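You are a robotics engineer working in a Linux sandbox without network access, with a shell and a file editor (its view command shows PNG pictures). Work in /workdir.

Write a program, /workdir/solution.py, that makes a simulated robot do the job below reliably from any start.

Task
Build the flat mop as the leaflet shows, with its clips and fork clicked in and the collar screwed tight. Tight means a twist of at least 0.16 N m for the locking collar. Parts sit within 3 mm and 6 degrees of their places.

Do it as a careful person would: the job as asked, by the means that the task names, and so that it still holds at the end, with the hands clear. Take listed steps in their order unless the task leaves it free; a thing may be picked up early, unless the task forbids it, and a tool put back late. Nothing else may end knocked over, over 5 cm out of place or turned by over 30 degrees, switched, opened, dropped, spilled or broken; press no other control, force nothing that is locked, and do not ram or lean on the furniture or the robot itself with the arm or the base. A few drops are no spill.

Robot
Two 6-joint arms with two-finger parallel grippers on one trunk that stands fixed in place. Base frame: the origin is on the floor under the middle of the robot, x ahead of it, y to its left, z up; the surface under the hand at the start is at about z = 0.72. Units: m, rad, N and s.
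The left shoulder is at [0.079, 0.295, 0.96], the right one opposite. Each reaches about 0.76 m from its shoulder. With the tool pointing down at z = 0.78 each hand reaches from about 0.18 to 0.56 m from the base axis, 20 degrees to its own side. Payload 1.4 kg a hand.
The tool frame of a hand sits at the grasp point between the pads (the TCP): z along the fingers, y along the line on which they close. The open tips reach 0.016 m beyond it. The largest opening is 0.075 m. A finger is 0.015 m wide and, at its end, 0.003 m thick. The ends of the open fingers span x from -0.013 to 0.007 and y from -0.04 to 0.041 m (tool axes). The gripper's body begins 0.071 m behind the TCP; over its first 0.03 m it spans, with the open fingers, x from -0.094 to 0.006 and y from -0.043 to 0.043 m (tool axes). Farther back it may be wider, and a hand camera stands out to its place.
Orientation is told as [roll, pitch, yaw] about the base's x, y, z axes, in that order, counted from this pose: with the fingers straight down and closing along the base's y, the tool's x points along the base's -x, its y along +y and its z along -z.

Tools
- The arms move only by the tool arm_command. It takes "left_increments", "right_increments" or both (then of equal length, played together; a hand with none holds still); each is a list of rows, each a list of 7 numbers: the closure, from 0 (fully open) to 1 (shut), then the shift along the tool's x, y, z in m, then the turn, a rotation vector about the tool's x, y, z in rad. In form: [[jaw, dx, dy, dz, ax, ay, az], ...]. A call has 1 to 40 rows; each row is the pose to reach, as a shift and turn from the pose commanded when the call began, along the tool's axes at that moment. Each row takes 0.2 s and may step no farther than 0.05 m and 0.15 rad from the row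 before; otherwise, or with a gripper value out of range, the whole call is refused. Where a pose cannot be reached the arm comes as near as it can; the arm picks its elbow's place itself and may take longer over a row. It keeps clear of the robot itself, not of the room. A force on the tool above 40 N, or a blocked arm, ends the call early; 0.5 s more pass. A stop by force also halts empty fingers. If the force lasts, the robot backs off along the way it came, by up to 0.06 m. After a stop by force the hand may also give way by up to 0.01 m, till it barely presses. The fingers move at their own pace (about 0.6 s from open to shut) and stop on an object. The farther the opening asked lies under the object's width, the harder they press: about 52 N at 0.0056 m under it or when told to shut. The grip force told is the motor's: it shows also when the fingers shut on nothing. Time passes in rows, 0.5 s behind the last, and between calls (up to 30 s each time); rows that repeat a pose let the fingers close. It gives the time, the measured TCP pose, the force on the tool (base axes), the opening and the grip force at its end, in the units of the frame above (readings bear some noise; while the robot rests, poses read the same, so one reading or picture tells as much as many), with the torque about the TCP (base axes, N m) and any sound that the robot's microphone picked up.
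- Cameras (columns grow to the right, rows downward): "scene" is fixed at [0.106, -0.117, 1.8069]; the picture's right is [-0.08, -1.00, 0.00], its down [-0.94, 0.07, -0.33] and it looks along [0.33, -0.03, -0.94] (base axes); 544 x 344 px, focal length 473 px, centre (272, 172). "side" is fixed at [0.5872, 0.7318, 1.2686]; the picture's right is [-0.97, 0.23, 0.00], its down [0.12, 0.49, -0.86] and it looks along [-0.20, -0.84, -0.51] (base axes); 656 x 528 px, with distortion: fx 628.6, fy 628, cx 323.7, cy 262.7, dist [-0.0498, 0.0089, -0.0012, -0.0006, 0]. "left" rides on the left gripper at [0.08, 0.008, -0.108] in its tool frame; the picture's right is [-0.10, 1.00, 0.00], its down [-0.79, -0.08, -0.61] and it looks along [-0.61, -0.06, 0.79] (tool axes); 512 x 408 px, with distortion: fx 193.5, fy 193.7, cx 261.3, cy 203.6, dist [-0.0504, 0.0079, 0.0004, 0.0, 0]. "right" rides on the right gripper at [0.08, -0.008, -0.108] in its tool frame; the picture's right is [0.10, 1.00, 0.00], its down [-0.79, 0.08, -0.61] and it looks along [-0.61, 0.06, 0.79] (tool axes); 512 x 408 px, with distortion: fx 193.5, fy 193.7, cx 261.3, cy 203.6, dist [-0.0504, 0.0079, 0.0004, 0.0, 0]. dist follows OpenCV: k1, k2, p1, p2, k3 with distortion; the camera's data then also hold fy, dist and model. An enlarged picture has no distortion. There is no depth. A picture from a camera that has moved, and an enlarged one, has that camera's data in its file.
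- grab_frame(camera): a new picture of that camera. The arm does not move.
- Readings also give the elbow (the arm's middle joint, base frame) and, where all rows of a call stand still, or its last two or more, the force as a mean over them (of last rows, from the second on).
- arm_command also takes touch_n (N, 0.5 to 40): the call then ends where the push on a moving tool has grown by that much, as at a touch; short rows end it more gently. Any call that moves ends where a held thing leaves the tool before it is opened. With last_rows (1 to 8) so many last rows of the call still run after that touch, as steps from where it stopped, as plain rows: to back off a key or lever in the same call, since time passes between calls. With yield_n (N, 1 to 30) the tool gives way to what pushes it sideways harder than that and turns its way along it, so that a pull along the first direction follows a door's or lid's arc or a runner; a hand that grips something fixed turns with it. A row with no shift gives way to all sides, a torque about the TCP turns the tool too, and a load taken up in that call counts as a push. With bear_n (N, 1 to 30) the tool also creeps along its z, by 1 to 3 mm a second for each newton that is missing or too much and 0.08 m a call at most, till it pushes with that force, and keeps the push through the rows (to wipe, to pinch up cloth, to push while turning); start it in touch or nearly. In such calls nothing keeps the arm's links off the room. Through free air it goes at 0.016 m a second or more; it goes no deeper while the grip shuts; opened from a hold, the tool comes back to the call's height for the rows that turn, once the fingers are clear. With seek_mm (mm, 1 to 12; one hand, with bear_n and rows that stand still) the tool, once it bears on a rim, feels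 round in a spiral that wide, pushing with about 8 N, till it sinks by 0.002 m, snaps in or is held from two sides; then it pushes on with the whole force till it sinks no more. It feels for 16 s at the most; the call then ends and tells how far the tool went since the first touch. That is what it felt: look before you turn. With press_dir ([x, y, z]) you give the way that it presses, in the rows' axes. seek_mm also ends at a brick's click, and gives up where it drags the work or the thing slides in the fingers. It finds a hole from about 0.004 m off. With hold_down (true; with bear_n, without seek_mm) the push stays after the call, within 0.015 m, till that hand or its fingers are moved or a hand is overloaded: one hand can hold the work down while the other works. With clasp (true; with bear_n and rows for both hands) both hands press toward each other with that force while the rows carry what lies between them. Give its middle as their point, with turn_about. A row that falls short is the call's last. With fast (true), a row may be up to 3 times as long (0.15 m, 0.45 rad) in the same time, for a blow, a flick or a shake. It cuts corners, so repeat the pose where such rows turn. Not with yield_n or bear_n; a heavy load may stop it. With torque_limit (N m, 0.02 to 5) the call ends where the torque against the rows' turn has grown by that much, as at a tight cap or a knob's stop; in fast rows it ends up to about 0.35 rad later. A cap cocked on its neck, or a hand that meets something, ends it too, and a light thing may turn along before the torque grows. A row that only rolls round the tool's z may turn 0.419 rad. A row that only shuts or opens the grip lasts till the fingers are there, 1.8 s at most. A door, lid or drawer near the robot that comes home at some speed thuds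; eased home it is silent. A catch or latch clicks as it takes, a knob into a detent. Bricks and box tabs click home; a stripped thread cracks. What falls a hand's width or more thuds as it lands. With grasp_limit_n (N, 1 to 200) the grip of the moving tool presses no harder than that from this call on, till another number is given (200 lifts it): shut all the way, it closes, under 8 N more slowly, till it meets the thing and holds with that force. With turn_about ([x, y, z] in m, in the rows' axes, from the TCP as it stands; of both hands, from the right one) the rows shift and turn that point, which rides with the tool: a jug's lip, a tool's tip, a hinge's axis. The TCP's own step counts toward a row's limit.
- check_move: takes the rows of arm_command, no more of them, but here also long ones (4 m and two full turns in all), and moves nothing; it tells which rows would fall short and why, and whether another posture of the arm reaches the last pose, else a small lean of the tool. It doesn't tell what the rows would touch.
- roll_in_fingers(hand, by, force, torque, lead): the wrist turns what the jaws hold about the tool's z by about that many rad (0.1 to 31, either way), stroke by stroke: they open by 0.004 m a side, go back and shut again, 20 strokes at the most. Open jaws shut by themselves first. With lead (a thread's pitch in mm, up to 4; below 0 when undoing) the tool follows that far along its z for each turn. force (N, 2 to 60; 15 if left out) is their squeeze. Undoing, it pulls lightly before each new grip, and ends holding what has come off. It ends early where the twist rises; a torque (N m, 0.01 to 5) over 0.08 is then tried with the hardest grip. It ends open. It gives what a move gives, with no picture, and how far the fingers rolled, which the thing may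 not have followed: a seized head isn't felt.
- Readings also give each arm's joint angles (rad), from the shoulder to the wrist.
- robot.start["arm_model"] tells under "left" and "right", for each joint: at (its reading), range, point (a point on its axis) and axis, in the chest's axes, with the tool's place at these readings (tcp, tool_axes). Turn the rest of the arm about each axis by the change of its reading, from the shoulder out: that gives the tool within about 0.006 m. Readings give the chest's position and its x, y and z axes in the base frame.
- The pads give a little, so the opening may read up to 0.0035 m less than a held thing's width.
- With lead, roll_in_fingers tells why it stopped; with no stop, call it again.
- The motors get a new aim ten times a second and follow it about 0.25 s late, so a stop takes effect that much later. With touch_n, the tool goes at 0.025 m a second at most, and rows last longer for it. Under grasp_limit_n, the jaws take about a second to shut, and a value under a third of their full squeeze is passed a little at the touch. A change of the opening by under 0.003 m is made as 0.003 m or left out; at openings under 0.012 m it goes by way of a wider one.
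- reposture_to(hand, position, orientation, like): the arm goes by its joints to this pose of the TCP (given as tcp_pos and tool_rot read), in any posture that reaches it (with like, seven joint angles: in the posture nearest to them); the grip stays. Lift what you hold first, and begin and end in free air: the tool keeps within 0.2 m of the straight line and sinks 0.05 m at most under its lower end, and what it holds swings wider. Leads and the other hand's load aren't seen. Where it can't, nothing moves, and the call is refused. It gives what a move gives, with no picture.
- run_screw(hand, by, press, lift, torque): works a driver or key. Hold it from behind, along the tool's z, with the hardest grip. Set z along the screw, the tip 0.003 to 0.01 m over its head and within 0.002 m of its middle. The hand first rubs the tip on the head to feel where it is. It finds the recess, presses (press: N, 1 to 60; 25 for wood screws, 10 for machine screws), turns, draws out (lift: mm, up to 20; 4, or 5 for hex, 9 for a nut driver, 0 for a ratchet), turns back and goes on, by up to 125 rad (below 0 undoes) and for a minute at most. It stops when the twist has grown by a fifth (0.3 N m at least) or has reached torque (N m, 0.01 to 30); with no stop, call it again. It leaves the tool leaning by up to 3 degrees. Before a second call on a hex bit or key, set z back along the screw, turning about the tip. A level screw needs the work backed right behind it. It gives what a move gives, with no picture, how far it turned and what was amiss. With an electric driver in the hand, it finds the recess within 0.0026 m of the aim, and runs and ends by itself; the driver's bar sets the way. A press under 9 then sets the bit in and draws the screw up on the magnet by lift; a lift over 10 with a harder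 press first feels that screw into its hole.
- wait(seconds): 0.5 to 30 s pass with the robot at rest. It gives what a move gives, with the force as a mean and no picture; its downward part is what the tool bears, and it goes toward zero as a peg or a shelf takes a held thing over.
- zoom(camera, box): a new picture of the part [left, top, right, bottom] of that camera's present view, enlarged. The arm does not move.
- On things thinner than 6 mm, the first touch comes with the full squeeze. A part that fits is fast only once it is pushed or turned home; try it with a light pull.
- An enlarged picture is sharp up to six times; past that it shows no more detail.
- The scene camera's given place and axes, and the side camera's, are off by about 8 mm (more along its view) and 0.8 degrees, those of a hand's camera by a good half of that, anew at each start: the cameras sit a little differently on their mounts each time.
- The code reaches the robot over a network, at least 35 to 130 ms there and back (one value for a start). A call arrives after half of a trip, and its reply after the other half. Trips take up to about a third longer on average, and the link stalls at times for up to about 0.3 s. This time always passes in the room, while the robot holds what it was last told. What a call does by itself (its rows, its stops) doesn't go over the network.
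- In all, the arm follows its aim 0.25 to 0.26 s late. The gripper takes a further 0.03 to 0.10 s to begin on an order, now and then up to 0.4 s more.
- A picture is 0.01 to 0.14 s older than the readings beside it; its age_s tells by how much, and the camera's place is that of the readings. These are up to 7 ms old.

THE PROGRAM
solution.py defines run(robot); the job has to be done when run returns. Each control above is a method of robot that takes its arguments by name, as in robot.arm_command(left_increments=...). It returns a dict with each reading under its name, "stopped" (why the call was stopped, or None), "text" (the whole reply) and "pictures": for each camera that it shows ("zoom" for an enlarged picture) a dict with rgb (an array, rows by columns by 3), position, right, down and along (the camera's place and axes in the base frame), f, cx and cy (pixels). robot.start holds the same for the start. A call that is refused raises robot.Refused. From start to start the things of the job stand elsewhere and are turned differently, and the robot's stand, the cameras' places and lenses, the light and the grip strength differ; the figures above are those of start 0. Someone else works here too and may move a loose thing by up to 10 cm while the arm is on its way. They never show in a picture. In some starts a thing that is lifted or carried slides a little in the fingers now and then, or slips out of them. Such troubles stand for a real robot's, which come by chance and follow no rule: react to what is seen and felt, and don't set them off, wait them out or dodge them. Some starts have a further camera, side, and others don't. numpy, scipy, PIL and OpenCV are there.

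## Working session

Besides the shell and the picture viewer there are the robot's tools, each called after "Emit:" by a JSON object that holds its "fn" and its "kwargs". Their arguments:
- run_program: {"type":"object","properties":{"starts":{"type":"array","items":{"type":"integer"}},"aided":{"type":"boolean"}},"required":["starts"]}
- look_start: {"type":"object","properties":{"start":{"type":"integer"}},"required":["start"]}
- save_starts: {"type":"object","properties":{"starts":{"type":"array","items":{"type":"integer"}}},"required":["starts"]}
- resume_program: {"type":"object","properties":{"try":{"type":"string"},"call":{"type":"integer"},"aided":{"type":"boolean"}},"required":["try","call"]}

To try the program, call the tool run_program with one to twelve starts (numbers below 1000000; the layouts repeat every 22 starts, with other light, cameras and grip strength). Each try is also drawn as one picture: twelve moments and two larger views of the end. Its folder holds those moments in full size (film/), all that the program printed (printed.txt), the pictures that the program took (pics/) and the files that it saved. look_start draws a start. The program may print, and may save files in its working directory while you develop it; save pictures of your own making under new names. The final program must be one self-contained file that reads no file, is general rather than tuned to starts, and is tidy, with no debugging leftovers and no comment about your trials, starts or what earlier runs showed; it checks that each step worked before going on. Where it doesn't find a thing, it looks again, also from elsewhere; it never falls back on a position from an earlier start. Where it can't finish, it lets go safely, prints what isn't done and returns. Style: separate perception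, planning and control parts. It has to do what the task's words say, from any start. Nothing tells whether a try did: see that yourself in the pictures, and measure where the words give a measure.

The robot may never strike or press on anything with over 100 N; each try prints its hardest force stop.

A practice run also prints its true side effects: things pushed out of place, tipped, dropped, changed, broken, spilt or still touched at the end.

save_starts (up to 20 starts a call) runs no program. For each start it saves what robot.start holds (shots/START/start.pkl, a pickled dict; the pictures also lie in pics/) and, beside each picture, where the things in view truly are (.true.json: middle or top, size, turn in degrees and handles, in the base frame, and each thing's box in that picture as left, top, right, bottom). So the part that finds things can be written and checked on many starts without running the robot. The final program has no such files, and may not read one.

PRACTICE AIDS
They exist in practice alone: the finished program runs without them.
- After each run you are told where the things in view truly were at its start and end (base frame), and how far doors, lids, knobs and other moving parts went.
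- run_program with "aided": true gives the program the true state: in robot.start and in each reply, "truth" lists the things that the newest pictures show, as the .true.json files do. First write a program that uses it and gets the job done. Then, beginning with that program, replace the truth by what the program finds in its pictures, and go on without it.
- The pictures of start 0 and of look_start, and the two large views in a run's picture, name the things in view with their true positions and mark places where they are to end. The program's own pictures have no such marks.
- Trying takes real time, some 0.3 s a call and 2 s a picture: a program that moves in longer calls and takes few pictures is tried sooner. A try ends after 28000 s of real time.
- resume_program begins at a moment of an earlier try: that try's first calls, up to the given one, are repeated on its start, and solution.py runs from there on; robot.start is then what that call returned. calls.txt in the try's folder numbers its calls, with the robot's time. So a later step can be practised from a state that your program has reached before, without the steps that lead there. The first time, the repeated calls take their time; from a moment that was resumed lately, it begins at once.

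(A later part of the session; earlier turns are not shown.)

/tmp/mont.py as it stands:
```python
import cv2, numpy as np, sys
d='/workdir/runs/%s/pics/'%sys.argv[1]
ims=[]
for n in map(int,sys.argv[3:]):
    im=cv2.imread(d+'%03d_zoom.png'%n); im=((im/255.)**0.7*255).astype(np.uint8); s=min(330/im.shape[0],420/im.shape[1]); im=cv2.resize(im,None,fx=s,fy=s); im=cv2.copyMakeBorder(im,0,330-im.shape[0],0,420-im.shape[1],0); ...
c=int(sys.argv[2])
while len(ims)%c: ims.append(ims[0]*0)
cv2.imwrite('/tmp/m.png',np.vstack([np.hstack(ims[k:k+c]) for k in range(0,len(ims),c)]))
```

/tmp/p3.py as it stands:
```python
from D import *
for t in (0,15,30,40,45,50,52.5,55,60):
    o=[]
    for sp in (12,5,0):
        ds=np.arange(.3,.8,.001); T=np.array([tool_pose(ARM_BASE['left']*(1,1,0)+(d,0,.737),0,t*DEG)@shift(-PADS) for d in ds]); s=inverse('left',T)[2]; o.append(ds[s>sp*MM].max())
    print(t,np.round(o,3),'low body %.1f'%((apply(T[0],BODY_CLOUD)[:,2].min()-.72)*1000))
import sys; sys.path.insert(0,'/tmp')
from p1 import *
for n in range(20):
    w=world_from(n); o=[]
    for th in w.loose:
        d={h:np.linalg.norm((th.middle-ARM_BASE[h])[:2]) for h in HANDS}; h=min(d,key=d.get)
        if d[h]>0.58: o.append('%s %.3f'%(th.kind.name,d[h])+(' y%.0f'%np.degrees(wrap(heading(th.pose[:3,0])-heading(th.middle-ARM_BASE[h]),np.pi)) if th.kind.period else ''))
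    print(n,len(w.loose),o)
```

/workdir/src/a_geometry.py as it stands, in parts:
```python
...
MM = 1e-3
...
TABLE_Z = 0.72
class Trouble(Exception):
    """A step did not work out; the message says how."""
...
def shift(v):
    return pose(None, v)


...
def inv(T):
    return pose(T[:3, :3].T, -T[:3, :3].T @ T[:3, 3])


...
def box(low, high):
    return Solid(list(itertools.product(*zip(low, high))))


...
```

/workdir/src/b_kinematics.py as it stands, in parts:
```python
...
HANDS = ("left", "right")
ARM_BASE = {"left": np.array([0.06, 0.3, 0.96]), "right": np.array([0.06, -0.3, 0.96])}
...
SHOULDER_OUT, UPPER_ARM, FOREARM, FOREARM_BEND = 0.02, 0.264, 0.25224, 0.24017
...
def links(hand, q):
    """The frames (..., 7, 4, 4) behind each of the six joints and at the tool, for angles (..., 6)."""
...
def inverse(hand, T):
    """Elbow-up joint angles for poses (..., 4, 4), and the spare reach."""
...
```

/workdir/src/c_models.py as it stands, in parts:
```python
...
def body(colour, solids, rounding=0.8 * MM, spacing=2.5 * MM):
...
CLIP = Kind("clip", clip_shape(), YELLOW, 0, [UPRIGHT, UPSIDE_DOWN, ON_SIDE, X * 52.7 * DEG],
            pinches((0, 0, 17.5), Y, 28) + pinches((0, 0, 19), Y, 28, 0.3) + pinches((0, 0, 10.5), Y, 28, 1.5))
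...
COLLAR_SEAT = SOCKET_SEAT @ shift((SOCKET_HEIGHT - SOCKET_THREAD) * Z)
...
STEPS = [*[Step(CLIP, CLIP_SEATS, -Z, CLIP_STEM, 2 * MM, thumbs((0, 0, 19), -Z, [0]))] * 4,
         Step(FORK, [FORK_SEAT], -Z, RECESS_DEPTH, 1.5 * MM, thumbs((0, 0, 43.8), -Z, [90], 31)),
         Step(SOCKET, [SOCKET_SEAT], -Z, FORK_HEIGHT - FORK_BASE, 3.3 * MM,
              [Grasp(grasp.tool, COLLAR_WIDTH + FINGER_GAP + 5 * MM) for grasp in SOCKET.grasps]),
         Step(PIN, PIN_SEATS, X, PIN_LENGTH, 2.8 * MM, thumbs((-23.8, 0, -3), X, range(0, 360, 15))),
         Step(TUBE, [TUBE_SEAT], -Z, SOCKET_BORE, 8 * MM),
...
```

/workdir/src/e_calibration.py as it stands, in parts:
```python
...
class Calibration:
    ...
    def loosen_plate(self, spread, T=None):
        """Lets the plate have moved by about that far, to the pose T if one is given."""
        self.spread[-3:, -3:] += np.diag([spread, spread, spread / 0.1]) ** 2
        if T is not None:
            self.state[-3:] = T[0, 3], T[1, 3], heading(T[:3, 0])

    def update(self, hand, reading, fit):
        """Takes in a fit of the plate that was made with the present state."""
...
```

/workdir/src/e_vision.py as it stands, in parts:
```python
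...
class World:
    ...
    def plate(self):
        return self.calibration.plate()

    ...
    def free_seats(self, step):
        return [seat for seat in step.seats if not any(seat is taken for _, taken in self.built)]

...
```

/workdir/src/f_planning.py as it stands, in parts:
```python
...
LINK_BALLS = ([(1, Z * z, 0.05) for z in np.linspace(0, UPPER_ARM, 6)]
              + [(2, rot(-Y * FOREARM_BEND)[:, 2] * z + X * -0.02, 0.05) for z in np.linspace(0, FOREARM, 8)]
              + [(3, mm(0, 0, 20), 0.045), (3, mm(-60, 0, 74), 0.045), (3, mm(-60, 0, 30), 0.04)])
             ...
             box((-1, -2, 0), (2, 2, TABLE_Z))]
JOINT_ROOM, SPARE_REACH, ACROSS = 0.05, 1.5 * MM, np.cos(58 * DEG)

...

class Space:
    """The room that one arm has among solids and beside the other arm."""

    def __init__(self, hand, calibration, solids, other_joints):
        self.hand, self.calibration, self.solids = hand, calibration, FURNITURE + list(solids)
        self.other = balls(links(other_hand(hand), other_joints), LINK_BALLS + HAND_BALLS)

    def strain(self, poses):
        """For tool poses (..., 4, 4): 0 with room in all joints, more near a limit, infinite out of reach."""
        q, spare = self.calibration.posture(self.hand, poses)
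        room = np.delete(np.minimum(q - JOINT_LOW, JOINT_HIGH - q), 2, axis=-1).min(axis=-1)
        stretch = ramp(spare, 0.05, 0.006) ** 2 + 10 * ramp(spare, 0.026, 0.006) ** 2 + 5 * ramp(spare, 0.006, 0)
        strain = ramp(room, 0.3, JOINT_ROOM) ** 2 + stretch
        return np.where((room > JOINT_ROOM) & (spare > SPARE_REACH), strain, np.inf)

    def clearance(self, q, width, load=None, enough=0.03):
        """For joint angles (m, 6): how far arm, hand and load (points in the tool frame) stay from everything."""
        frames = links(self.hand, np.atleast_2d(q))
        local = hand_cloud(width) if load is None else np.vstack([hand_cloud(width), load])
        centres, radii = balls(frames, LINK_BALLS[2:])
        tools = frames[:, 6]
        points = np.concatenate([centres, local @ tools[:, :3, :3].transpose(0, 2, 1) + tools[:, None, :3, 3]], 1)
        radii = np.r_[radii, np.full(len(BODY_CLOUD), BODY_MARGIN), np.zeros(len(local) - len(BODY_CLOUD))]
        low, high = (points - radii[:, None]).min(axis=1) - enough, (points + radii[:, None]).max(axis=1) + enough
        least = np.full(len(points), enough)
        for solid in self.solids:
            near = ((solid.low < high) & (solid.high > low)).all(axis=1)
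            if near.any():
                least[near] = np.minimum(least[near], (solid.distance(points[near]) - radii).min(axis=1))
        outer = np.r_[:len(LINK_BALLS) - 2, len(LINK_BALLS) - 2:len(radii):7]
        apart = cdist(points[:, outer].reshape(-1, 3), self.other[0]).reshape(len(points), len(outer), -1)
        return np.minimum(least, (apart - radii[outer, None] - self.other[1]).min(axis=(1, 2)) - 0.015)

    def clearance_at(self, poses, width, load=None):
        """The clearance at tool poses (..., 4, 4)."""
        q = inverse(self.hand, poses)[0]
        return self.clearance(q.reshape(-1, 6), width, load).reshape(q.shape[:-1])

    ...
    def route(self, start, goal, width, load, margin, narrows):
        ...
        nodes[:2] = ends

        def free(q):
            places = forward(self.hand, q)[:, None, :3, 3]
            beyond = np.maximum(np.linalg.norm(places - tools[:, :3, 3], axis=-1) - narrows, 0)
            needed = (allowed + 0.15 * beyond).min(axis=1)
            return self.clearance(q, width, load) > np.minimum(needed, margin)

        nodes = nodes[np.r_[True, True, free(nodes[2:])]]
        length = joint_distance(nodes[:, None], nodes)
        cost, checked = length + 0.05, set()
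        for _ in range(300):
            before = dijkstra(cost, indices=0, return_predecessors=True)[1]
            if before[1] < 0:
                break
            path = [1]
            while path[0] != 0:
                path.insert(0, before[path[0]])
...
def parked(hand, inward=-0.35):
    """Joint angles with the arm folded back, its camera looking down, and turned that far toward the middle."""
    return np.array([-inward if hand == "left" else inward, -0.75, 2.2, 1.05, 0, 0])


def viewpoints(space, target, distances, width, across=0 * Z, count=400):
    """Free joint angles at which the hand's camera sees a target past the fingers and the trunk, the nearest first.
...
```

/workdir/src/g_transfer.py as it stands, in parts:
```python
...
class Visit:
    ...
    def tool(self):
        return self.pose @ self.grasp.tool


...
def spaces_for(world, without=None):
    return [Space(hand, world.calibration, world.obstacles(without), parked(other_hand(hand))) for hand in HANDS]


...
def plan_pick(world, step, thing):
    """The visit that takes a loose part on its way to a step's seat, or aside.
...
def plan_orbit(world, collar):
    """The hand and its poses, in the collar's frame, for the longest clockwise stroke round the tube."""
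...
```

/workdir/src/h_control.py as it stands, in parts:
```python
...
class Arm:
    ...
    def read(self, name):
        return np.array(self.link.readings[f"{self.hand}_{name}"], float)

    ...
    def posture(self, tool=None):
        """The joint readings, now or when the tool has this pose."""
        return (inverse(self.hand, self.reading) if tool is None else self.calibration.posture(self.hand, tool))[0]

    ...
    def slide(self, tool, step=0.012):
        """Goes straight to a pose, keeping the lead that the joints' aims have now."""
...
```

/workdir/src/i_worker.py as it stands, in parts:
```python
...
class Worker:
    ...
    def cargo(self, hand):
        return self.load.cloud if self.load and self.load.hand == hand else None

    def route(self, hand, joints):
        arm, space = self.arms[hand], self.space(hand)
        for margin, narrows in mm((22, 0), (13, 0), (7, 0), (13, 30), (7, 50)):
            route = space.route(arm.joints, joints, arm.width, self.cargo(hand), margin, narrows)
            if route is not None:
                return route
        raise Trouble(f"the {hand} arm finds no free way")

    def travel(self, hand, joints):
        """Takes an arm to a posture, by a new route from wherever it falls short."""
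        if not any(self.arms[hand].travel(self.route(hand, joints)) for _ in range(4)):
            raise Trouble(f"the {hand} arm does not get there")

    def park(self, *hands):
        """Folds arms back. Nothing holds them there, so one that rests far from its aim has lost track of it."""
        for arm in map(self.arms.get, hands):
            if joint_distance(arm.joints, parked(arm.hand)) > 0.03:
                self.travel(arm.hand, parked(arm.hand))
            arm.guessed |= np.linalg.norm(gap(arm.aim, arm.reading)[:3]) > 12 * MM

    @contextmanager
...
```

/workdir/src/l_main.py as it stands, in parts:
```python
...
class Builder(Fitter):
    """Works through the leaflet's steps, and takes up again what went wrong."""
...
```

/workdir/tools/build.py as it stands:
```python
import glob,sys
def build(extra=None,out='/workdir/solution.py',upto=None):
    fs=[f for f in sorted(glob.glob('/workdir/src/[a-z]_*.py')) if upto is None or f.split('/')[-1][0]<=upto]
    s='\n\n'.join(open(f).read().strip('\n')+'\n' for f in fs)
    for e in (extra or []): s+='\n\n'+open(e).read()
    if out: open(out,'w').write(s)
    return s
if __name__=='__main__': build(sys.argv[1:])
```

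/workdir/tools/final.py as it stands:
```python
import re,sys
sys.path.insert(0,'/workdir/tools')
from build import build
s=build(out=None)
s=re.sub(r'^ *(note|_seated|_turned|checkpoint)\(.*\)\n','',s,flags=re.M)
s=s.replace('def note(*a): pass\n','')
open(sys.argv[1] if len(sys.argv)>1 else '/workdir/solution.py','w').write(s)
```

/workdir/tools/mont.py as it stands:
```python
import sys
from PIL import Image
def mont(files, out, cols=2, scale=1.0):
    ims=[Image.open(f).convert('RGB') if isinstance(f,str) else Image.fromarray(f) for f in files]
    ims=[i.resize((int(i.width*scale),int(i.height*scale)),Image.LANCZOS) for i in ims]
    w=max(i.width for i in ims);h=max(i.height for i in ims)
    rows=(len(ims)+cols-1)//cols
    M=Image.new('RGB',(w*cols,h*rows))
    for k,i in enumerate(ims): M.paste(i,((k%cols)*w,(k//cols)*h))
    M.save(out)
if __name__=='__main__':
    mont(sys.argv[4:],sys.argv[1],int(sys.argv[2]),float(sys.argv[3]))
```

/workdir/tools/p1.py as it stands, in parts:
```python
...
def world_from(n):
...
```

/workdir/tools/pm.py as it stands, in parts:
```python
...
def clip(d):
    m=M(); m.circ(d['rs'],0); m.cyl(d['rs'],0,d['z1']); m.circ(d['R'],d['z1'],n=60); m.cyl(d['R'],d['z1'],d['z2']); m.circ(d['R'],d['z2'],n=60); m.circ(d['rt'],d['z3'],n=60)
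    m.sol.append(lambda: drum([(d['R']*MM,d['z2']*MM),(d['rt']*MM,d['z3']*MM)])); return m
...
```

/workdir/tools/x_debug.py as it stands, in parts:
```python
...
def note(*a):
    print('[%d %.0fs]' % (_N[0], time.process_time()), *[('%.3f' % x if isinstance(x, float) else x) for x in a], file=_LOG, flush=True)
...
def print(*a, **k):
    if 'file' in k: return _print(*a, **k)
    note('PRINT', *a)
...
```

```bash
cd /workdir; python - <<'EOF'
import re
p='src/f_planning.py'; s=open(p).read()
s=s.replace('''JOINT_ROOM, SPARE_REACH, ACROSS''','''OWN_RODS = ((0, -0.1, 0, 0.053), (1, 0, UPPER_ARM, 0.031))
JOINT_ROOM, SPARE_REACH, ACROSS''',1)
s=s.replace('''class Space:
    """The room that one arm has among solids and beside the other arm."""
''','''def from_own_arm(frames, points):
    """How far points (m, n, 3) stay from an arm's base and upper arm, which are rods along their links' z."""
    distances = []
    for link, start, end, radius in OWN_RODS:
        local = (points - frames[:, link, None, :3, 3]) @ frames[:, link, :3, :3]
        local[..., 2] -= np.clip(local[..., 2], start, end)
        distances.append(np.sqrt((local**2).sum(axis=-1).min(axis=1)) - radius)
    return np.min(distances, axis=0)


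class Space:
    """The room that one arm has among solids, beside the other arm and before itself."""
''',1)
s=s.replace('''        least = np.full(len(points), enough)
''','''        least = np.minimum(from_own_arm(frames, points[:, len(LINK_BALLS) - 2:]), enough)
''',1)
open(p,'w').write(s)
p='src/i_worker.py'; s=open(p).read()
old=s[s.index('    def travel(self, hand, joints):'):s.index('    def park(self')]
new='''    def travel(self, hand, joints):
        """Takes an arm to a posture, by a new route wherever it falls short, then also from farther off the body."""
        arm = self.arms[hand]
        for attempt in range(4):
            away, space = shift(0.04 * X + 0.02 * Z) @ arm.tool, self.space(hand)
            if attempt > 1 and space.strain(away) < 1 and space.clearance_at(away, arm.width, self.cargo(hand)) > 0.01:
                arm.slide(away)
            if arm.travel(self.route(hand, joints)):
                return
        raise Trouble(f"the {hand} arm does not get there")

'''
s=s.replace(old,new); open(p,'w').write(s)
EOF
cat tools/S.py | head -30; cat tools/p3.py | head -40; ls runs/103_start200/pics | tail -3; ls runs/10[45]_start200
```

```text
import sys; sys.path.insert(0,'/workdir/tools')
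import glob as _g
for _f in sorted(_g.glob('/workdir/src/[a-z]_*.py')): exec(compile(open(_f).read(),_f,'exec'))
from mont import mont
import pickle,time,glob,json
np.set_printoptions(precision=3,suppress=True,linewidth=170)
from p1 import *
for n in range(20):
    w=world_from(n); w.loose=[]; o=[]
    for seat in PIN_SEATS:
        w.built=[(st.kind, seat if st.kind is PIN else st.seats[i if st.kind is CLIP else 0]) for i,st in enumerate(STEPS)]
        for st in (STEP_OF[PIN],LEVELLING):
            t0=time.time()
            try:
                v=plan_press(w,st,seat); L=inv(v.pose)@v.tool
                o.append('%s t%d y%d'%(v.hand[0],np.degrees(np.arccos(-v.tool[2,2].clip(-1,1))),np.degrees(heading(L[:3,1]))-90))
            except Trouble: o.append('NONE')
        o.append('|')
    print(n,*o,'%.1fs'%(time.time()-t0))
969_zoom.png
995_zoom.json
995_zoom.png
runs/104_start200:
calls.txt
film
film.png
log.txt
printed.txt
solution.py

runs/105_start200:
calls.txt
checks.pkl
film
film.png
log.txt
printed.txt
solution.py
```

```bash
cd /workdir; cat tools/p1.py | head -40; cat > /tmp/an2.py <<'EOF'
from p1 import *
import S, sys
rods=S.OWN_RODS
def setr(r):
    S.OWN_RODS=r
for n in range(22):
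    try: w=world_from(n)
    except Exception as e: print(n,'no',e); continue
    w.loose=[]; o=[]
    w.built=[(st.kind, st.seats[i if st.kind is CLIP else 0]) for i,st in enumerate(STEPS)]
    w.built=w.built[:-1]
    for r in (rods,((0,-.1,0,-1),)):
        setr(r); t0=time.time()
        h,orb=plan_orbit(w,w.plate@COLLAR_SEAT@shift(5*MM*Z))
        sp=spaces_for(w)[HANDS.index(h)]
        vp=viewpoints(sp,w.plate[:3,3],(0.25,0.3,0.36,0.43,0.5),0.075)
        o.append('%s %d vp %d %.1fs'%(h,len(orb),len(vp),time.time()-t0))
    print(n,w.plate[:2,3],*o)
EOF
tools/py /tmp/an2.py
```

```text
from D import *
import sys
def world_from(n):
    th=[]
    for f in glob.glob(f'/workdir/shots/{n}/pics/*.true.json'):
        for t in json.load(open(f))['things']:
            if t['name'] in KN and not any(np.allclose(t['centre'],u['centre']) and t['name']==u['name'] for u in th): th.append(t)
    c=Calibration(); w=World(c)
    for t in th:
        k=KN[t['name']]; T=tpose(t)
        if k is PIN: T=turn(Z*np.pi,t['centre'])@T
        if k is PLATE: c.loosen_plate(0,T)
        elif k is STAND: w.stand=Thing(k,T)
        else: w.loose.append(Thing(k,T,out=(0.06 if k is TUBE else 0.03)*Z))
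    if not w.stand:
        tb=[t for t in w.loose if t.kind is TUBE]
        w.stand=Thing(STAND,shift((*tb[0].pose[:2,3],TABLE_Z)) if tb else shift((0.4,-0.5,TABLE_Z)))
    w.bare=(GRID[...,0]>0.2)&(GRID[...,0]<0.63)&(GRID[...,1]>-0.55)&(GRID[...,1]<0.25); w.wall=-0.62
    return w
LAST=[]
_fv=Transfer.first_visit
def fv(self,*a,**k):
    r=_fv(self,*a,**k); LAST[:]=[self]; return r
Transfer.first_visit=fv
def chain():
    tr=LAST[0]; out=[]
    for v in tr.chain:
        sp=min(tr.spaces[0].calibration.posture(v.hand,T)[1] for T in Transfer.ways(v.tool[None],v.station.out[None])[0])
        out.append(v.hand[0]+'%d'%(np.degrees(np.arccos(-v.tool[2,2].clip(-1,1)))*np.sign(-v.tool[2,0]))+('!%d'%(sp*1000) if sp<0.022 else '')+('~%.0f'%(v.station.cost*10-20) if v.station.cost else ''))
    return ','.join(out)
if __name__=='__main__':
  for n in map(int,sys.argv[1:]):
    w=world_from(n); o=[]; t0=time.time()
    for st in STEPS:
        ths=[t for t in w.loose if t.kind is st.kind]
        if not ths: w.built.append((st.kind,w.free_seats(st)[0])); o.append('?'); continue
        th=ths[0]
        try:
            plan_pick(w,st,th); seat=LAST[0].chain[-1].station.seat; o.append(st.kind.name[:2]+':'+chain())
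        except Trouble:
0 [ 0.462 -0.093] left 21 vp 36 1.1s left 21 vp 36 1.1s
1 [0.397 0.024] left 21 vp 40 1.2s left 21 vp 40 1.2s
2 [ 0.344 -0.077] left 13 vp 40 1.3s left 13 vp 40 1.3s
3 [ 0.403 -0.062] left 21 vp 47 1.2s left 21 vp 47 1.1s
4 [ 0.327 -0.039] right 12 vp 32 1.5s right 12 vp 32 1.4s
5 [ 0.41  -0.107] left 21 vp 26 0.9s left 21 vp 26 0.9s
6 [ 0.381 -0.115] left 17 vp 50 1.0s left 17 vp 50 1.0s
7 [ 0.409 -0.045] right 22 vp 39 1.1s right 22 vp 39 1.1s
8 [ 0.458 -0.11 ] right 21 vp 47 0.9s right 21 vp 47 0.9s
9 [ 0.349 -0.416] right 12 vp 27 0.6s right 12 vp 31 0.6s
10 [ 0.434 -0.162] right 21 vp 43 0.8s right 21 vp 43 0.8s
11 [ 0.487 -0.126] right 21 vp 55 0.8s right 21 vp 55 0.9s
12 [0.373 0.055] right 14 vp 43 1.3s right 14 vp 43 1.3s
13 [ 0.402 -0.19 ] right 25 vp 30 0.8s right 25 vp 31 0.8s
14 [ 0.361 -0.063] left 14 vp 40 1.4s left 14 vp 40 1.2s
15 [ 0.336 -0.196] left 13 vp 50 1.0s left 13 vp 50 1.0s
16 [ 0.458 -0.11 ] right 21 vp 47 1.0s right 21 vp 47 1.0s
17 [ 0.355 -0.061] left 13 vp 40 1.3s left 13 vp 40 1.4s
18 [ 0.385 -0.1  ] left 19 vp 49 1.0s left 19 vp 49 1.1s
19 [ 0.382 -0.069] left 16 vp 45 1.2s left 16 vp 45 1.2sTraceback (most recent call last):
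  File "/tmp/an2.py", line 14, in <module>
    h,orb=plan_orbit(w,w.plate@COLLAR_SEAT@shift(5*MM*Z))
          ~~~~~~~~~~^^^^^^^^^^^^^^^^^^^^^^^^^^^^^^^^^^^^^
  File "/workdir/src/g_transfer.py", line 265, in plan_orbit
    raise Trouble("no hand can turn the collar")
S.Trouble: no hand can turn the collar
```

```bash
cd /workdir; tail -40 runs/105_start200/solution.py; cat runs/105_start200/log.txt | head -20
```

```text
    if kind is PIN: seat = min(st.seats, key=lambda T: np.linalg.norm((w.world.plate @ T)[:3, 3] - w.arms[w.load.hand].tool[:3, 3]))
    w.load = None; w.world.built.append((kind, seat)); w.last = Fitting(st, seat)
    for a in w.arms.values(): a.aim = a.reading; a.closure = 1 - a.width / WIDEST
    if n: _N[0] = n
_travel = Worker.travel
def _travel_logged(self, hand, joints):
    arm = self.arms[hand]
    try: return _travel(self, hand, joints)
    except Trouble as t:
        if 'free way' in str(t):
            note('STUCK', hand, arm.joints, joints, arm.width, self.space(hand).clearance(np.array([arm.joints, joints]), arm.width, self.cargo(hand)) * 1000)
            checkpoint(self, 'stuck'); pickle.dump(dict(hand=hand, start=arm.joints, goal=joints, width=arm.width, other=self.arms[other_hand(hand)].joints), open('stuck_%03d.pkl' % _N[0], 'wb'))
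        raise
Worker.travel = _travel_logged


@guarded
def run(robot):
    link = Link(robot); a = Arm(link, 'left', Calibration())
    def check(aims):
        steps = inv(a.aim) @ np.array(aims)
        rows = np.c_[np.full(len(steps), a.closure), steps[:, :3, 3], Rotation.from_matrix(steps[:, :3, :3]).as_rotvec()]
        try: return robot.check_move(left_increments=rows.tolist())['text']
        except robot.Refused as e: return 'REFUSED ' + str(e)
    for name, v in (('out', X), ('up', Z), ('down', -Z), ('left', Y), ('right', -Y), ('in', -X)):
        note(name, check([shift(v * d) @ a.aim for d in (0.01, 0.03)])[:300])
    a.slide(shift(0.04 * X) @ a.tool); note('slid', a.posture(), a.guessed)
    a.aim = a.reading
    a.follow([parked('left')]); note('parked', a.posture())
    rng = np.random.default_rng(0); out = []
    for k in range(330):
        q0 = a.posture()
        q = np.array([rng.uniform(-1.3, 0.8), rng.uniform(-1.45, 0.3), rng.uniform(2.1, 3.0), rng.uniform(-0.6, 1.5), rng.uniform(-1.2, 1.2), rng.uniform(-1.6, 1.6)])
        qs = np.linspace(q0, q, 25)[1:]
        aims = forward('left', qs)
        keep = Rotation.from_matrix((inv(a.aim) @ aims)[:, :3, :3]).magnitude() < 2.8
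        n = np.argmin(np.r_[keep, False])
        t = check(aims[:n]); out.append((qs[:n], t))
        if k < 4: note(t[:600])
    pickle.dump(out, open('checks.pkl', 'wb'))
[0 1s] out every row is in reach
[0 1s] up every row is in reach
[0 1s] down left hand would fall short: row 2 (row 2: the arm would meet the robot's body; short by 0.021 m and 0.0 rad; another posture of the arm reaches the last pose)
[0 1s] left left hand would fall short: row 1, 2 (row 1: the arm would meet the robot's body; short by 0.008 m and 0.0 rad; another posture of the arm reaches the last pose)
[0 1s] right every row is in reach
[0 1s] in left hand would fall short: row 1, 2 (row 1: the arm would meet the robot's body; short by 0.01 m and 0.0 rad; no clear posture reaches the last pose from here; it does with the tool turned by [-0.297, -0.017, -0.419] rad about the base axes)
[1 1s] slid [-0.1  -0.71  2.62  0.29 -0.03 -0.1 ] False
[2 1s] parked [ 0.34 -0.75  2.2   1.05 -0.    0.  ]
[2 1s] every row is in reach
[2 1s] left hand would fall short: row 20, 21, 22, 23, 24 (row 20: the arm would meet the robot's body; short by 0.004 m and 0.052 rad; no clear posture reaches the last pose from here; it does with the tool turned by [0.419, 0.0, -0.314] rad about the base axes)
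[2 1s] every row is in reach
[2 1s] every row is in reach
[2 2s] END
```

```bash
cd /workdir; cat > tools/x_full.py <<'EOF'
@guarded
def run(robot):
    w = Builder(robot); w.world.calibration.loosen_plate(0, shift((0.4, -0.1, TABLE_Z)))
    w.unknown = [box((0.15, -1, 0), (1, 0.1, 1.0)), box((0.15, -1, 0), (1, 1, 0.8))]
    a = w.arms['left']; a.guessed = True
    _t = a.travel
    def logged(route):
        r = _t(route); note('travel', len(route), r, a.guessed, a.posture()); return r
    a.travel = logged
    note('start', a.posture(), w.space('left').clearance(a.joints, a.width) * 1000)
    w.park('left'); note('parked', a.posture())
    rng = np.random.default_rng(0); n = 0
    while n < 40:
        q = np.array([rng.uniform(-0.3, 0.8), rng.uniform(-1.3, 0.3), rng.uniform(2.1, 2.9), rng.uniform(-0.6, 1.4), rng.uniform(-1.0, 1.0), rng.uniform(-1.4, 1.4)])
        c = w.space('left').clearance(q, a.width, enough=0.1)[0]
        if not 0.01 < c < 0.035: continue
        n += 1
        try: w.travel('left', q)
        except Trouble as t: note('TROUBLE', t, q)
EOF
python tools/build.py tools/x_debug.py tools/x_full.py
```

```text
(no output)
```

Emit:
{"fn": "resume_program", "kwargs": {"try": "103_start200", "call": 944}}

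```text
start 200: the program ran to its end; ended at 1539 s after 0 calls; force stops 0; side effects: none; picture: runs/106_start200/film.png
truly, at the start (base frame, m): mop plate middle [0.344, -0.077, 0.729], turned 164.0 degrees; handle socket middle [0.305, -0.205, 0.759], turned -100.0 degrees; pivot pin middle [0.41, 0.112, 0.728], turned -94.0 degrees; handle tube middle [0.563, -0.331, 0.834], turned -55.0 degrees; cloth clip middle [0.443, 0.187, 0.73], turned 107.0 degrees; cloth clip middle [0.54, -0.062, 0.73], turned -99.0 degrees; cloth clip middle [0.506, 0.059, 0.73], turned -36.0 degrees; cloth clip middle [0.643, 0.147, 0.73], turned -79.0 degrees; swivel fork middle [0.727, 0.165, 0.736], turned 65.0 degrees; locking collar middle [0.342, -0.33, 0.733], turned -22.0 degrees; brown card box lid flap middle [0.533, 0.325, 0.721], turned to 0.0 degrees (shut 90.0, open 0.0); brown card box right lid wing middle [0.432, 0.421, 0.721], turned to 0.0 degrees (shut 90.0, open 0.0); brown card box lid middle [0.533, 0.424, 0.721], turned to 0.0 degrees (shut 90.0, open 0.0); brown card box right back ear middle [0.422, 0.528, 0.721], turned to 0.0 degrees (shut 90.0, open 0.0); brown card box left lid wing middle [0.634, 0.421, 0.721], turned to 0.0 degrees (shut 90.0, open 0.0)
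truly, at the end (base frame, m): mop plate middle [0.346, -0.08, 0.729], turned 163.0 degrees; handle socket middle [0.346, -0.08, 0.783], turned -20.0 degrees; pivot pin middle [0.357, -0.084, 0.762], turned -17.0 degrees; handle tube middle [0.346, -0.08, 0.888], turned -21.0 degrees; cloth clip middle [0.248, -0.074, 0.739], turned 12.0 degrees; cloth clip middle [0.443, -0.086, 0.739], turned -120.0 degrees; cloth clip middle [0.261, -0.03, 0.739], turned 126.0 degrees; cloth clip middle [0.43, -0.13, 0.739], turned -85.0 degrees; swivel fork middle [0.346, -0.08, 0.751], turned -17.0 degrees; locking collar middle [0.346, -0.08, 0.817], turned 132.0 degrees; brown card box right lid wing middle [0.432, 0.421, 0.721], turned to 0.0 degrees (shut 90.0, open 0.0); brown card box lid flap middle [0.533, 0.325, 0.721], turned to 0.0 degrees (shut 90.0, open 0.0); brown card box right back ear middle [0.422, 0.528, 0.721], turned to 0.0 degrees (shut 90.0, open 0.0); brown card box lid middle [0.533, 0.424, 0.721], turned to 0.0 degrees (shut 90.0, open 0.0); brown card box back wall middle [0.533, 0.528, 0.721], turned to -0.0 degrees (shut 90.0, open 0.0); handle stand middle [0.562, -0.331, 0.745], turned -55.0 degrees
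truly, parts that move: brown card box lid flap turns from 90 (shut) to 0 (open) degrees: 0 at the start, 0 to 0 on the way, 0 at the end; brown card box right lid wing turns from 90 (shut) to 0 (open) degrees: 0 at the start, 0 to 0 on the way, 0 at the end; brown card box lid turns from 90 (shut) to 0 (open) degrees: 0 at the start, 0 to 0 on the way, 0 at the end; brown card box right back ear turns from 90 (shut) to 0 (open) degrees: 0 at the start, 0 to 0 on the way, 0 at the end; brown card box left lid wing turns from 90 (shut) to 0 (open) degrees: 0 at the start, 0 to 0 on the way, 0 at the end; brown card box back wall turns from 90 (shut) to 0 (open) degrees: -0 at the start, -0 to -0 on the way, -0 at the end
ended: KeyError('scene')
```

```bash
cd /workdir; python - <<'EOF'
p='tools/x_full.py'; s=open(p).read()
s=s.replace("    w = Builder(robot);","    robot.start.setdefault('pictures', {})\n    for c in ('scene', 'left', 'right'): robot.start['pictures'].update(robot.grab_frame(camera=c)['pictures'])\n    w = Builder(robot);")
open(p,'w').write(s)
EOF
python tools/build.py tools/x_debug.py tools/x_full.py
```

```text
(no output)
```

Emit:
{"fn": "resume_program", "kwargs": {"try": "103_start200", "call": 944}}

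```text
start 200: the program ran to its end; ended at 1763 s after 60 calls; force stops 0; side effects: none; picture: runs/107_start200/film.png
truly, at the start (base frame, m): mop plate middle [0.344, -0.077, 0.729], turned 164.0 degrees; handle socket middle [0.305, -0.205, 0.759], turned -100.0 degrees; pivot pin middle [0.41, 0.112, 0.728], turned -94.0 degrees; handle tube middle [0.563, -0.331, 0.834], turned -55.0 degrees; cloth clip middle [0.443, 0.187, 0.73], turned 107.0 degrees; cloth clip middle [0.54, -0.062, 0.73], turned -99.0 degrees; cloth clip middle [0.506, 0.059, 0.73], turned -36.0 degrees; cloth clip middle [0.643, 0.147, 0.73], turned -79.0 degrees; swivel fork middle [0.727, 0.165, 0.736], turned 65.0 degrees; locking collar middle [0.342, -0.33, 0.733], turned -22.0 degrees; brown card box lid flap middle [0.533, 0.325, 0.721], turned to 0.0 degrees (shut 90.0, open 0.0); brown card box right lid wing middle [0.432, 0.421, 0.721], turned to 0.0 degrees (shut 90.0, open 0.0); brown card box lid middle [0.533, 0.424, 0.721], turned to 0.0 degrees (shut 90.0, open 0.0); brown card box right back ear middle [0.422, 0.528, 0.721], turned to 0.0 degrees (shut 90.0, open 0.0); brown card box left lid wing middle [0.634, 0.421, 0.721], turned to 0.0 degrees (shut 90.0, open 0.0)
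truly, at the end (base frame, m): mop plate middle [0.346, -0.08, 0.729], turned 163.0 degrees; handle socket middle [0.346, -0.08, 0.783], turned -20.0 degrees; pivot pin middle [0.357, -0.084, 0.762], turned -17.0 degrees; handle tube middle [0.346, -0.08, 0.888], turned -21.0 degrees; cloth clip middle [0.248, -0.074, 0.739], turned 12.0 degrees; cloth clip middle [0.443, -0.086, 0.739], turned -120.0 degrees; cloth clip middle [0.261, -0.03, 0.739], turned 126.0 degrees; cloth clip middle [0.43, -0.13, 0.739], turned -85.0 degrees; swivel fork middle [0.346, -0.08, 0.751], turned -17.0 degrees; locking collar middle [0.346, -0.08, 0.817], turned 132.0 degrees; brown card box right lid wing middle [0.432, 0.421, 0.721], turned to 0.0 degrees (shut 90.0, open 0.0); brown card box lid flap middle [0.533, 0.325, 0.721], turned to 0.0 degrees (shut 90.0, open 0.0); brown card box lid middle [0.533, 0.424, 0.721], turned to 0.0 degrees (shut 90.0, open 0.0); brown card box right back ear middle [0.422, 0.528, 0.721], turned to 0.0 degrees (shut 90.0, open 0.0); handle stand middle [0.562, -0.331, 0.745], turned -55.0 degrees
truly, parts that move: brown card box lid flap turns from 90 (shut) to 0 (open) degrees: 0 at the start, 0 to 0 on the way, 0 at the end; brown card box right lid wing turns from 90 (shut) to 0 (open) degrees: 0 at the start, 0 to 0 on the way, 0 at the end; brown card box lid turns from 90 (shut) to 0 (open) degrees: 0 at the start, 0 to 0 on the way, 0 at the end; brown card box right back ear turns from 90 (shut) to 0 (open) degrees: 0 at the start, 0 to 0 on the way, 0 at the end; brown card box left lid wing turns from 90 (shut) to 0 (open) degrees: 0 at the start, 0 to 0 on the way, 0 at the end; brown card box back wall turns from 90 (shut) to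 0 (open) degrees: -0 at the start, -0 to -0 on the way, -0 at the end; brown card box right side turns from 90 (shut) to 0 (open) degrees: 0 at the start, 0 to 0 on the way, 0 at the end; brown card box right front ear turns from 90 (shut) to 0 (open) degrees: -0 at the start, -0 to -0 on the way, -0 at the end
```

```bash
cd /workdir; cat runs/107_start200/log.txt | cut -c1-150
```

```text
[0 1s] start [-0.13 -0.93  2.67  0.45 -0.05 -0.11] [11.5]
[1 1s] travel 3 True False [ 0.35 -0.75  2.19  1.05 -0.01 -0.  ]
[1 1s] parked [ 0.35 -0.75  2.19  1.05 -0.01 -0.  ]
[2 1s] travel 3 True False [ 0.35 -0.75  2.4   1.18 -0.55  0.35]
[3 1s] travel 3 True False [ 0.75 -0.55  2.68  0.41  0.06  0.81]
[4 1s] travel 2 True False [0.72 0.24 2.1  1.15 0.95 1.28]
[6 1s] travel 3 True False [ 0.66 -0.47  2.35  1.4  -0.37 -0.88]
[7 1s] travel 4 True False [ 0.29 -1.14  2.87  0.51 -0.97  0.79]
[9 1s] travel 3 True False [ 0.77 -0.36  2.35 -0.21  0.35 -0.85]
[10 1s] travel 2 True False [ 0.35 -0.34  2.85 -0.44  0.02  0.69]
[11 1s] travel 3 True False [ 0.42  0.16  2.14  1.08 -0.24 -0.48]
[12 1s] travel 2 True False [ 0.79 -0.05  2.47  0.26  0.75 -1.15]
[14 2s] travel 3 True False [ 0.56 -0.41  2.25  0.54 -0.98  0.6 ]
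[17 2s]   cmd left 6 {} F [0.  0.5 0.7] T [-0.01  0.01  0.04] w 58.5 | left hand out of reach, approached as far as the arm can: row 1 (row 1: the arm
[17 2s] travel 2 False True [ 2.36 -0.87  2.37  1.42  0.34 -1.83]
[22 2s] travel 4 True False [ 2.52 -0.92  2.39  1.52  0.47 -2.05]
[24 2s] travel 4 True False [ 0.46 -0.35  2.68  0.43 -0.08 -0.62]
[26 2s] travel 3 True False [-0.04 -0.19  2.64 -0.21  0.94  0.47]
[27 2s] travel 2 True False [ 0.32 -0.67  2.6   0.57 -0.31 -0.55]
[28 2s] travel 3 True False [-0.09 -1.27  2.45  0.92  0.26 -0.48]
[29 3s] travel 2 True False [-0.15 -0.61  2.59  0.15  0.42 -0.75]
[30 3s] travel 3 True False [-0.14 -0.1   2.63  0.26 -0.72  0.45]
[32 3s] travel 3 True False [ 0.58 -0.57  2.8   0.58  0.58 -0.89]
[33 3s] travel 3 True False [ 0.77 -1.17  2.72  0.36 -0.74 -0.4 ]
[34 3s] travel 3 True False [-0.12 -0.93  2.46  1.1   0.3  -0.63]
[35 3s] travel 2 True False [-0.01  0.03  2.6  -0.17 -0.73 -1.04]
[37 3s] travel 3 True False [ 0.69 -0.09  2.49  1.08 -0.99  0.45]
[39 3s] travel 3 True False [ 0.62 -0.08  2.29 -0.55  0.31 -0.25]
[40 3s] travel 2 True False [ 0.02 -0.17  2.53  0.28  0.32 -1.35]
[42 3s] travel 3 True False [-0.1  -0.81  2.63  0.79  0.37  0.76]
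[43 3s] travel 3 True False [-0.12 -1.12  2.51  0.54  0.06  0.32]
[44 3s] travel 2 True False [ 0.45 -0.35  2.62  0.32 -0.77 -0.58]
[45 3s] travel 2 True False [ 0.    0.2   2.18  0.94 -0.95 -0.74]
[46 3s] travel 3 True False [ 0.08  0.02  2.45  1.29 -0.37  0.71]
[47 4s] travel 4 True False [-0.16  0.01  2.36  0.8   0.97  0.57]
[48 4s] travel 2 True False [ 0.38  0.2   2.13  0.51 -0.55  0.56]
[49 4s] travel 3 True False [ 0.43 -0.45  2.42  0.12 -0.91  1.33]
[50 4s] travel 3 True False [ 0.54 -0.43  2.64  0.79 -0.58  1.2 ]
[51 4s] travel 3 True False [ 0.07 -0.36  2.17  1.38  0.31 -0.1 ]
[52 4s] travel 2 True False [ 0.39 -0.41  2.41  0.85  0.88 -0.29]
[53 4s] travel 2 True False [-0.27 -1.07  2.75  0.04  0.13 -1.24]
[54 4s] travel 2 True False [ 0.07 -0.23  2.82 -0.12  0.98 -1.31]
[55 4s] travel 3 True False [ 0.79 -0.14  2.38  1.22  0.44 -0.48]
[56 4s] travel 3 True False [-0.28 -0.64  2.44  0.46  0.36 -0.96]
[57 4s] travel 2 True False [ 0.06 -1.2   2.89  0.23  0.36 -0.61]
[57 4s] END
```

```bash
cd /workdir; grep -n "inv\b" src/a_geometry.py | head -3; python - <<'EOF'
p='src/f_planning.py'; s=open(p).read()
s=s.replace('''        nodes = nodes[np.r_[True, True, free(nodes[2:])]]
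''','''        frames = links(self.hand, nodes[2:])
        wrist_ahead = (inv(frames[:, 0]) @ frames[:, 4])[:, 0, 3] > 0.05
        nodes = nodes[np.r_[True, True, wrist_ahead & free(nodes[2:])]]
''',1)
open(p,'w').write(s)
EOF
cat > /tmp/an3.py <<'EOF'
from p1 import *
for q in (parked('left'),np.array([0.5,-1.3,2.1,1,0,0]),np.array([-0.13,-0.93,2.67,0.45,-0.05,-0.11])):
    f=links('left',q[None]); print((inv(f[:,0])@f[:,4])[:,0,3], inverse('left',f[0,6])[0])
# routes between viewpoints / parked with own rods
import time
for n in (2,4,9,12,15):
    w=world_from(n); 
    for sp in spaces_for(w):
        vp=viewpoints(sp,w.plate[:3,3],(0.25,0.3,0.36,0.43,0.5),0.075); ok=[];t0=time.time()
        vp=[parked(sp.hand)]+vp[:8]+[parked(sp.hand)]
        for a,b in zip(vp,vp[1:]):
            r=sp.route(a,b,0.075,None,0.022,0); ok.append(0 if r is None else len(r))
        print(n,sp.hand,ok,'%.1f'%(time.time()-t0))
EOF
tools/py /tmp/an3.py
```

```text
64:def inv(T):
132:        return Solid(apply(T, self.corners), self.planes @ inv(T))Traceback (most recent call last):
  File "/tmp/an3.py", line 3, in <module>
    f=links('left',q[None]); print((inv(f[:,0])@f[:,4])[:,0,3], inverse('left',f[0,6])[0])
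                                    ~~~^^^^^^^^
  File "/workdir/src/a_geometry.py", line 65, in inv
    return pose(T[:3, :3].T, -T[:3, :3].T @ T[:3, 3])
  File "/workdir/src/a_geometry.py", line 50, in pose
    T[:3, :3] = R
    ~^^^^^^^^
ValueError: could not broadcast input array from shape (4,3,1) into shape (3,3)
```

```bash
cd /workdir; python - <<'EOF'
p='src/f_planning.py'; s=open(p).read()
s=s.replace('''(inv(frames[:, 0]) @ frames[:, 4])[:, 0, 3] > 0.05''','''((frames[:, 4, :3, 3] - ARM_BASE[self.hand]) * frames[:, 0, :3, 0]).sum(axis=1) > 0.05''',1)
open(p,'w').write(s)
p='/tmp/an3.py'; s=open(p).read()
s=s.replace("(inv(f[:,0])@f[:,4])[:,0,3]","((f[:,4,:3,3]-ARM_BASE['left'])*f[:,0,:3,0]).sum(1)")
open(p,'w').write(s)
EOF
tools/py /tmp/an3.py
```

```text
[0.12] [ 0.35 -0.75  2.2   1.05 -0.   -0.  ]
[-0.028] [-2.642 -0.653  2.164  2.973 -0.     3.142]
[0.12] [-0.13 -0.93  2.67  0.45 -0.05 -0.11]
2 left [2, 2, 2, 2, 2, 2, 2, 2, 2] 0.3
2 right [2, 2, 2, 2, 2, 2, 2, 2, 2] 0.3
4 left [2, 2, 2, 2, 2, 2, 2, 2, 2] 0.2
4 right [2, 2, 2, 2, 2, 2, 2, 3, 2] 0.5
9 left [2, 2, 2, 2, 2, 2, 2, 2, 2] 0.2
9 right [2, 2, 2, 2, 2, 2, 2, 2, 2] 0.3
12 left [2, 2, 2, 2, 2, 2, 2, 2, 2] 0.3
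12 right [2, 2, 2, 2, 2, 2, 2, 2, 2] 0.3
15 left [2, 2, 2, 2, 2, 2, 2, 2, 2] 0.2
15 right [2, 2, 2, 2, 2, 2, 2, 2, 2] 0.3
```

```bash
cd /workdir; cat > /tmp/an4.py <<'EOF'
from D import *
import S, sys, json
src=open('/workdir/tools/p1.py').read(); exec(src[src.index('def world_from'):src.index('LAST=[]')])
rods=S.OWN_RODS
for n in map(int,sys.argv[1:]):
    res=[]
    for r in (rods,((0,-.1,0,-1),)):
        S.OWN_RODS=r
        w=world_from(n); o=[]
        for st in STEPS:
            ths=[t for t in w.loose if t.kind is st.kind]
            if ths:
                try:
                    v=plan_pick(w,st,ths[0]); o.append(v.hand[0]+str(v.tool[:3,2].round(2)))
                except Trouble: o.append('NONE')
                w.loose.remove(ths[0])
            else: o.append('?')
            w.built.append((st.kind,w.free_seats(st)[0]))
        res.append(o)
    print(n,[(STEPS[i].kind.name,a,b) for i,(a,b) in enumerate(zip(*res)) if a!=b or a=='NONE'],flush=True)
EOF
nproc; (for k in "0 1 2 3 4" "5 6 7 8 9" "10 11 12 13 14" "15 16 17 18 19"; do tools/py /tmp/an4.py $k & done; wait) 2>&1 | tail -30
```

```text
2
10 []
0 []
5 []
15 []
11 []
6 []
1 []
16 []
2 []
7 []
12 []
17 []
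3 []
8 []
18 []
13 []
4 []
9 []
19 []
14 []
```

```bash
cd /workdir; python tools/final.py; python tools/lint.py solution.py; cp solution.py final_108.py; cp -r src src_bak_108; diff final_102.py solution.py
```

```text
unused top run
2961 lines; over 120: 0 over 125: 0 max 120
1454a1455
> OWN_RODS = ((0, -0.1, 0, 0.053), (1, 0, UPPER_ARM, 0.031))
1464a1466,1475
> def from_own_arm(frames, points):
>     """How far points (m, n, 3) stay from an arm's base and upper arm, which are rods along their links' z."""
>     distances = []
>     for link, start, end, radius in OWN_RODS:
>         local = (points - frames[:, link, None, :3, 3]) @ frames[:, link, :3, :3]
>         local[..., 2] -= np.clip(local[..., 2], start, end)
>         distances.append(np.sqrt((local**2).sum(axis=-1).min(axis=1)) - radius)
>     return np.min(distances, axis=0)
> 
> 
1466c1477
<     """The room that one arm has among solids and beside the other arm."""
---
>     """The room that one arm has among solids, beside the other arm and before itself."""
1489c1500
<         least = np.full(len(points), enough)
---
>         least = np.minimum(from_own_arm(frames, points[:, len(LINK_BALLS) - 2:]), enough)
1535c1546,1548
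<         nodes = nodes[np.r_[True, True, free(nodes[2:])]]
---
>         frames = links(self.hand, nodes[2:])
>         wrist_ahead = ((frames[:, 4, :3, 3] - ARM_BASE[self.hand]) * frames[:, 0, :3, 0]).sum(axis=1) > 0.05
>         nodes = nodes[np.r_[True, True, wrist_ahead & free(nodes[2:])]]
2073,2075c2086,2094
<         """Takes an arm to a posture, by a new route from wherever it falls short."""
<         if not any(self.arms[hand].travel(self.route(hand, joints)) for _ in range(4)):
<             raise Trouble(f"the {hand} arm does not get there")
---
>         """Takes an arm to a posture, by a new route wherever it falls short, then also from farther off the body."""
>         arm = self.arms[hand]
>         for attempt in range(4):
>             away, space = shift(0.04 * X + 0.02 * Z) @ arm.tool, self.space(hand)
>             if attempt > 1 and space.strain(away) < 1 and space.clearance_at(away, arm.width, self.cargo(hand)) > 0.01:
>                 arm.slide(away)
>             if arm.travel(self.route(hand, joints)):
>                 return
>         raise Trouble(f"the {hand} arm does not get there")
```

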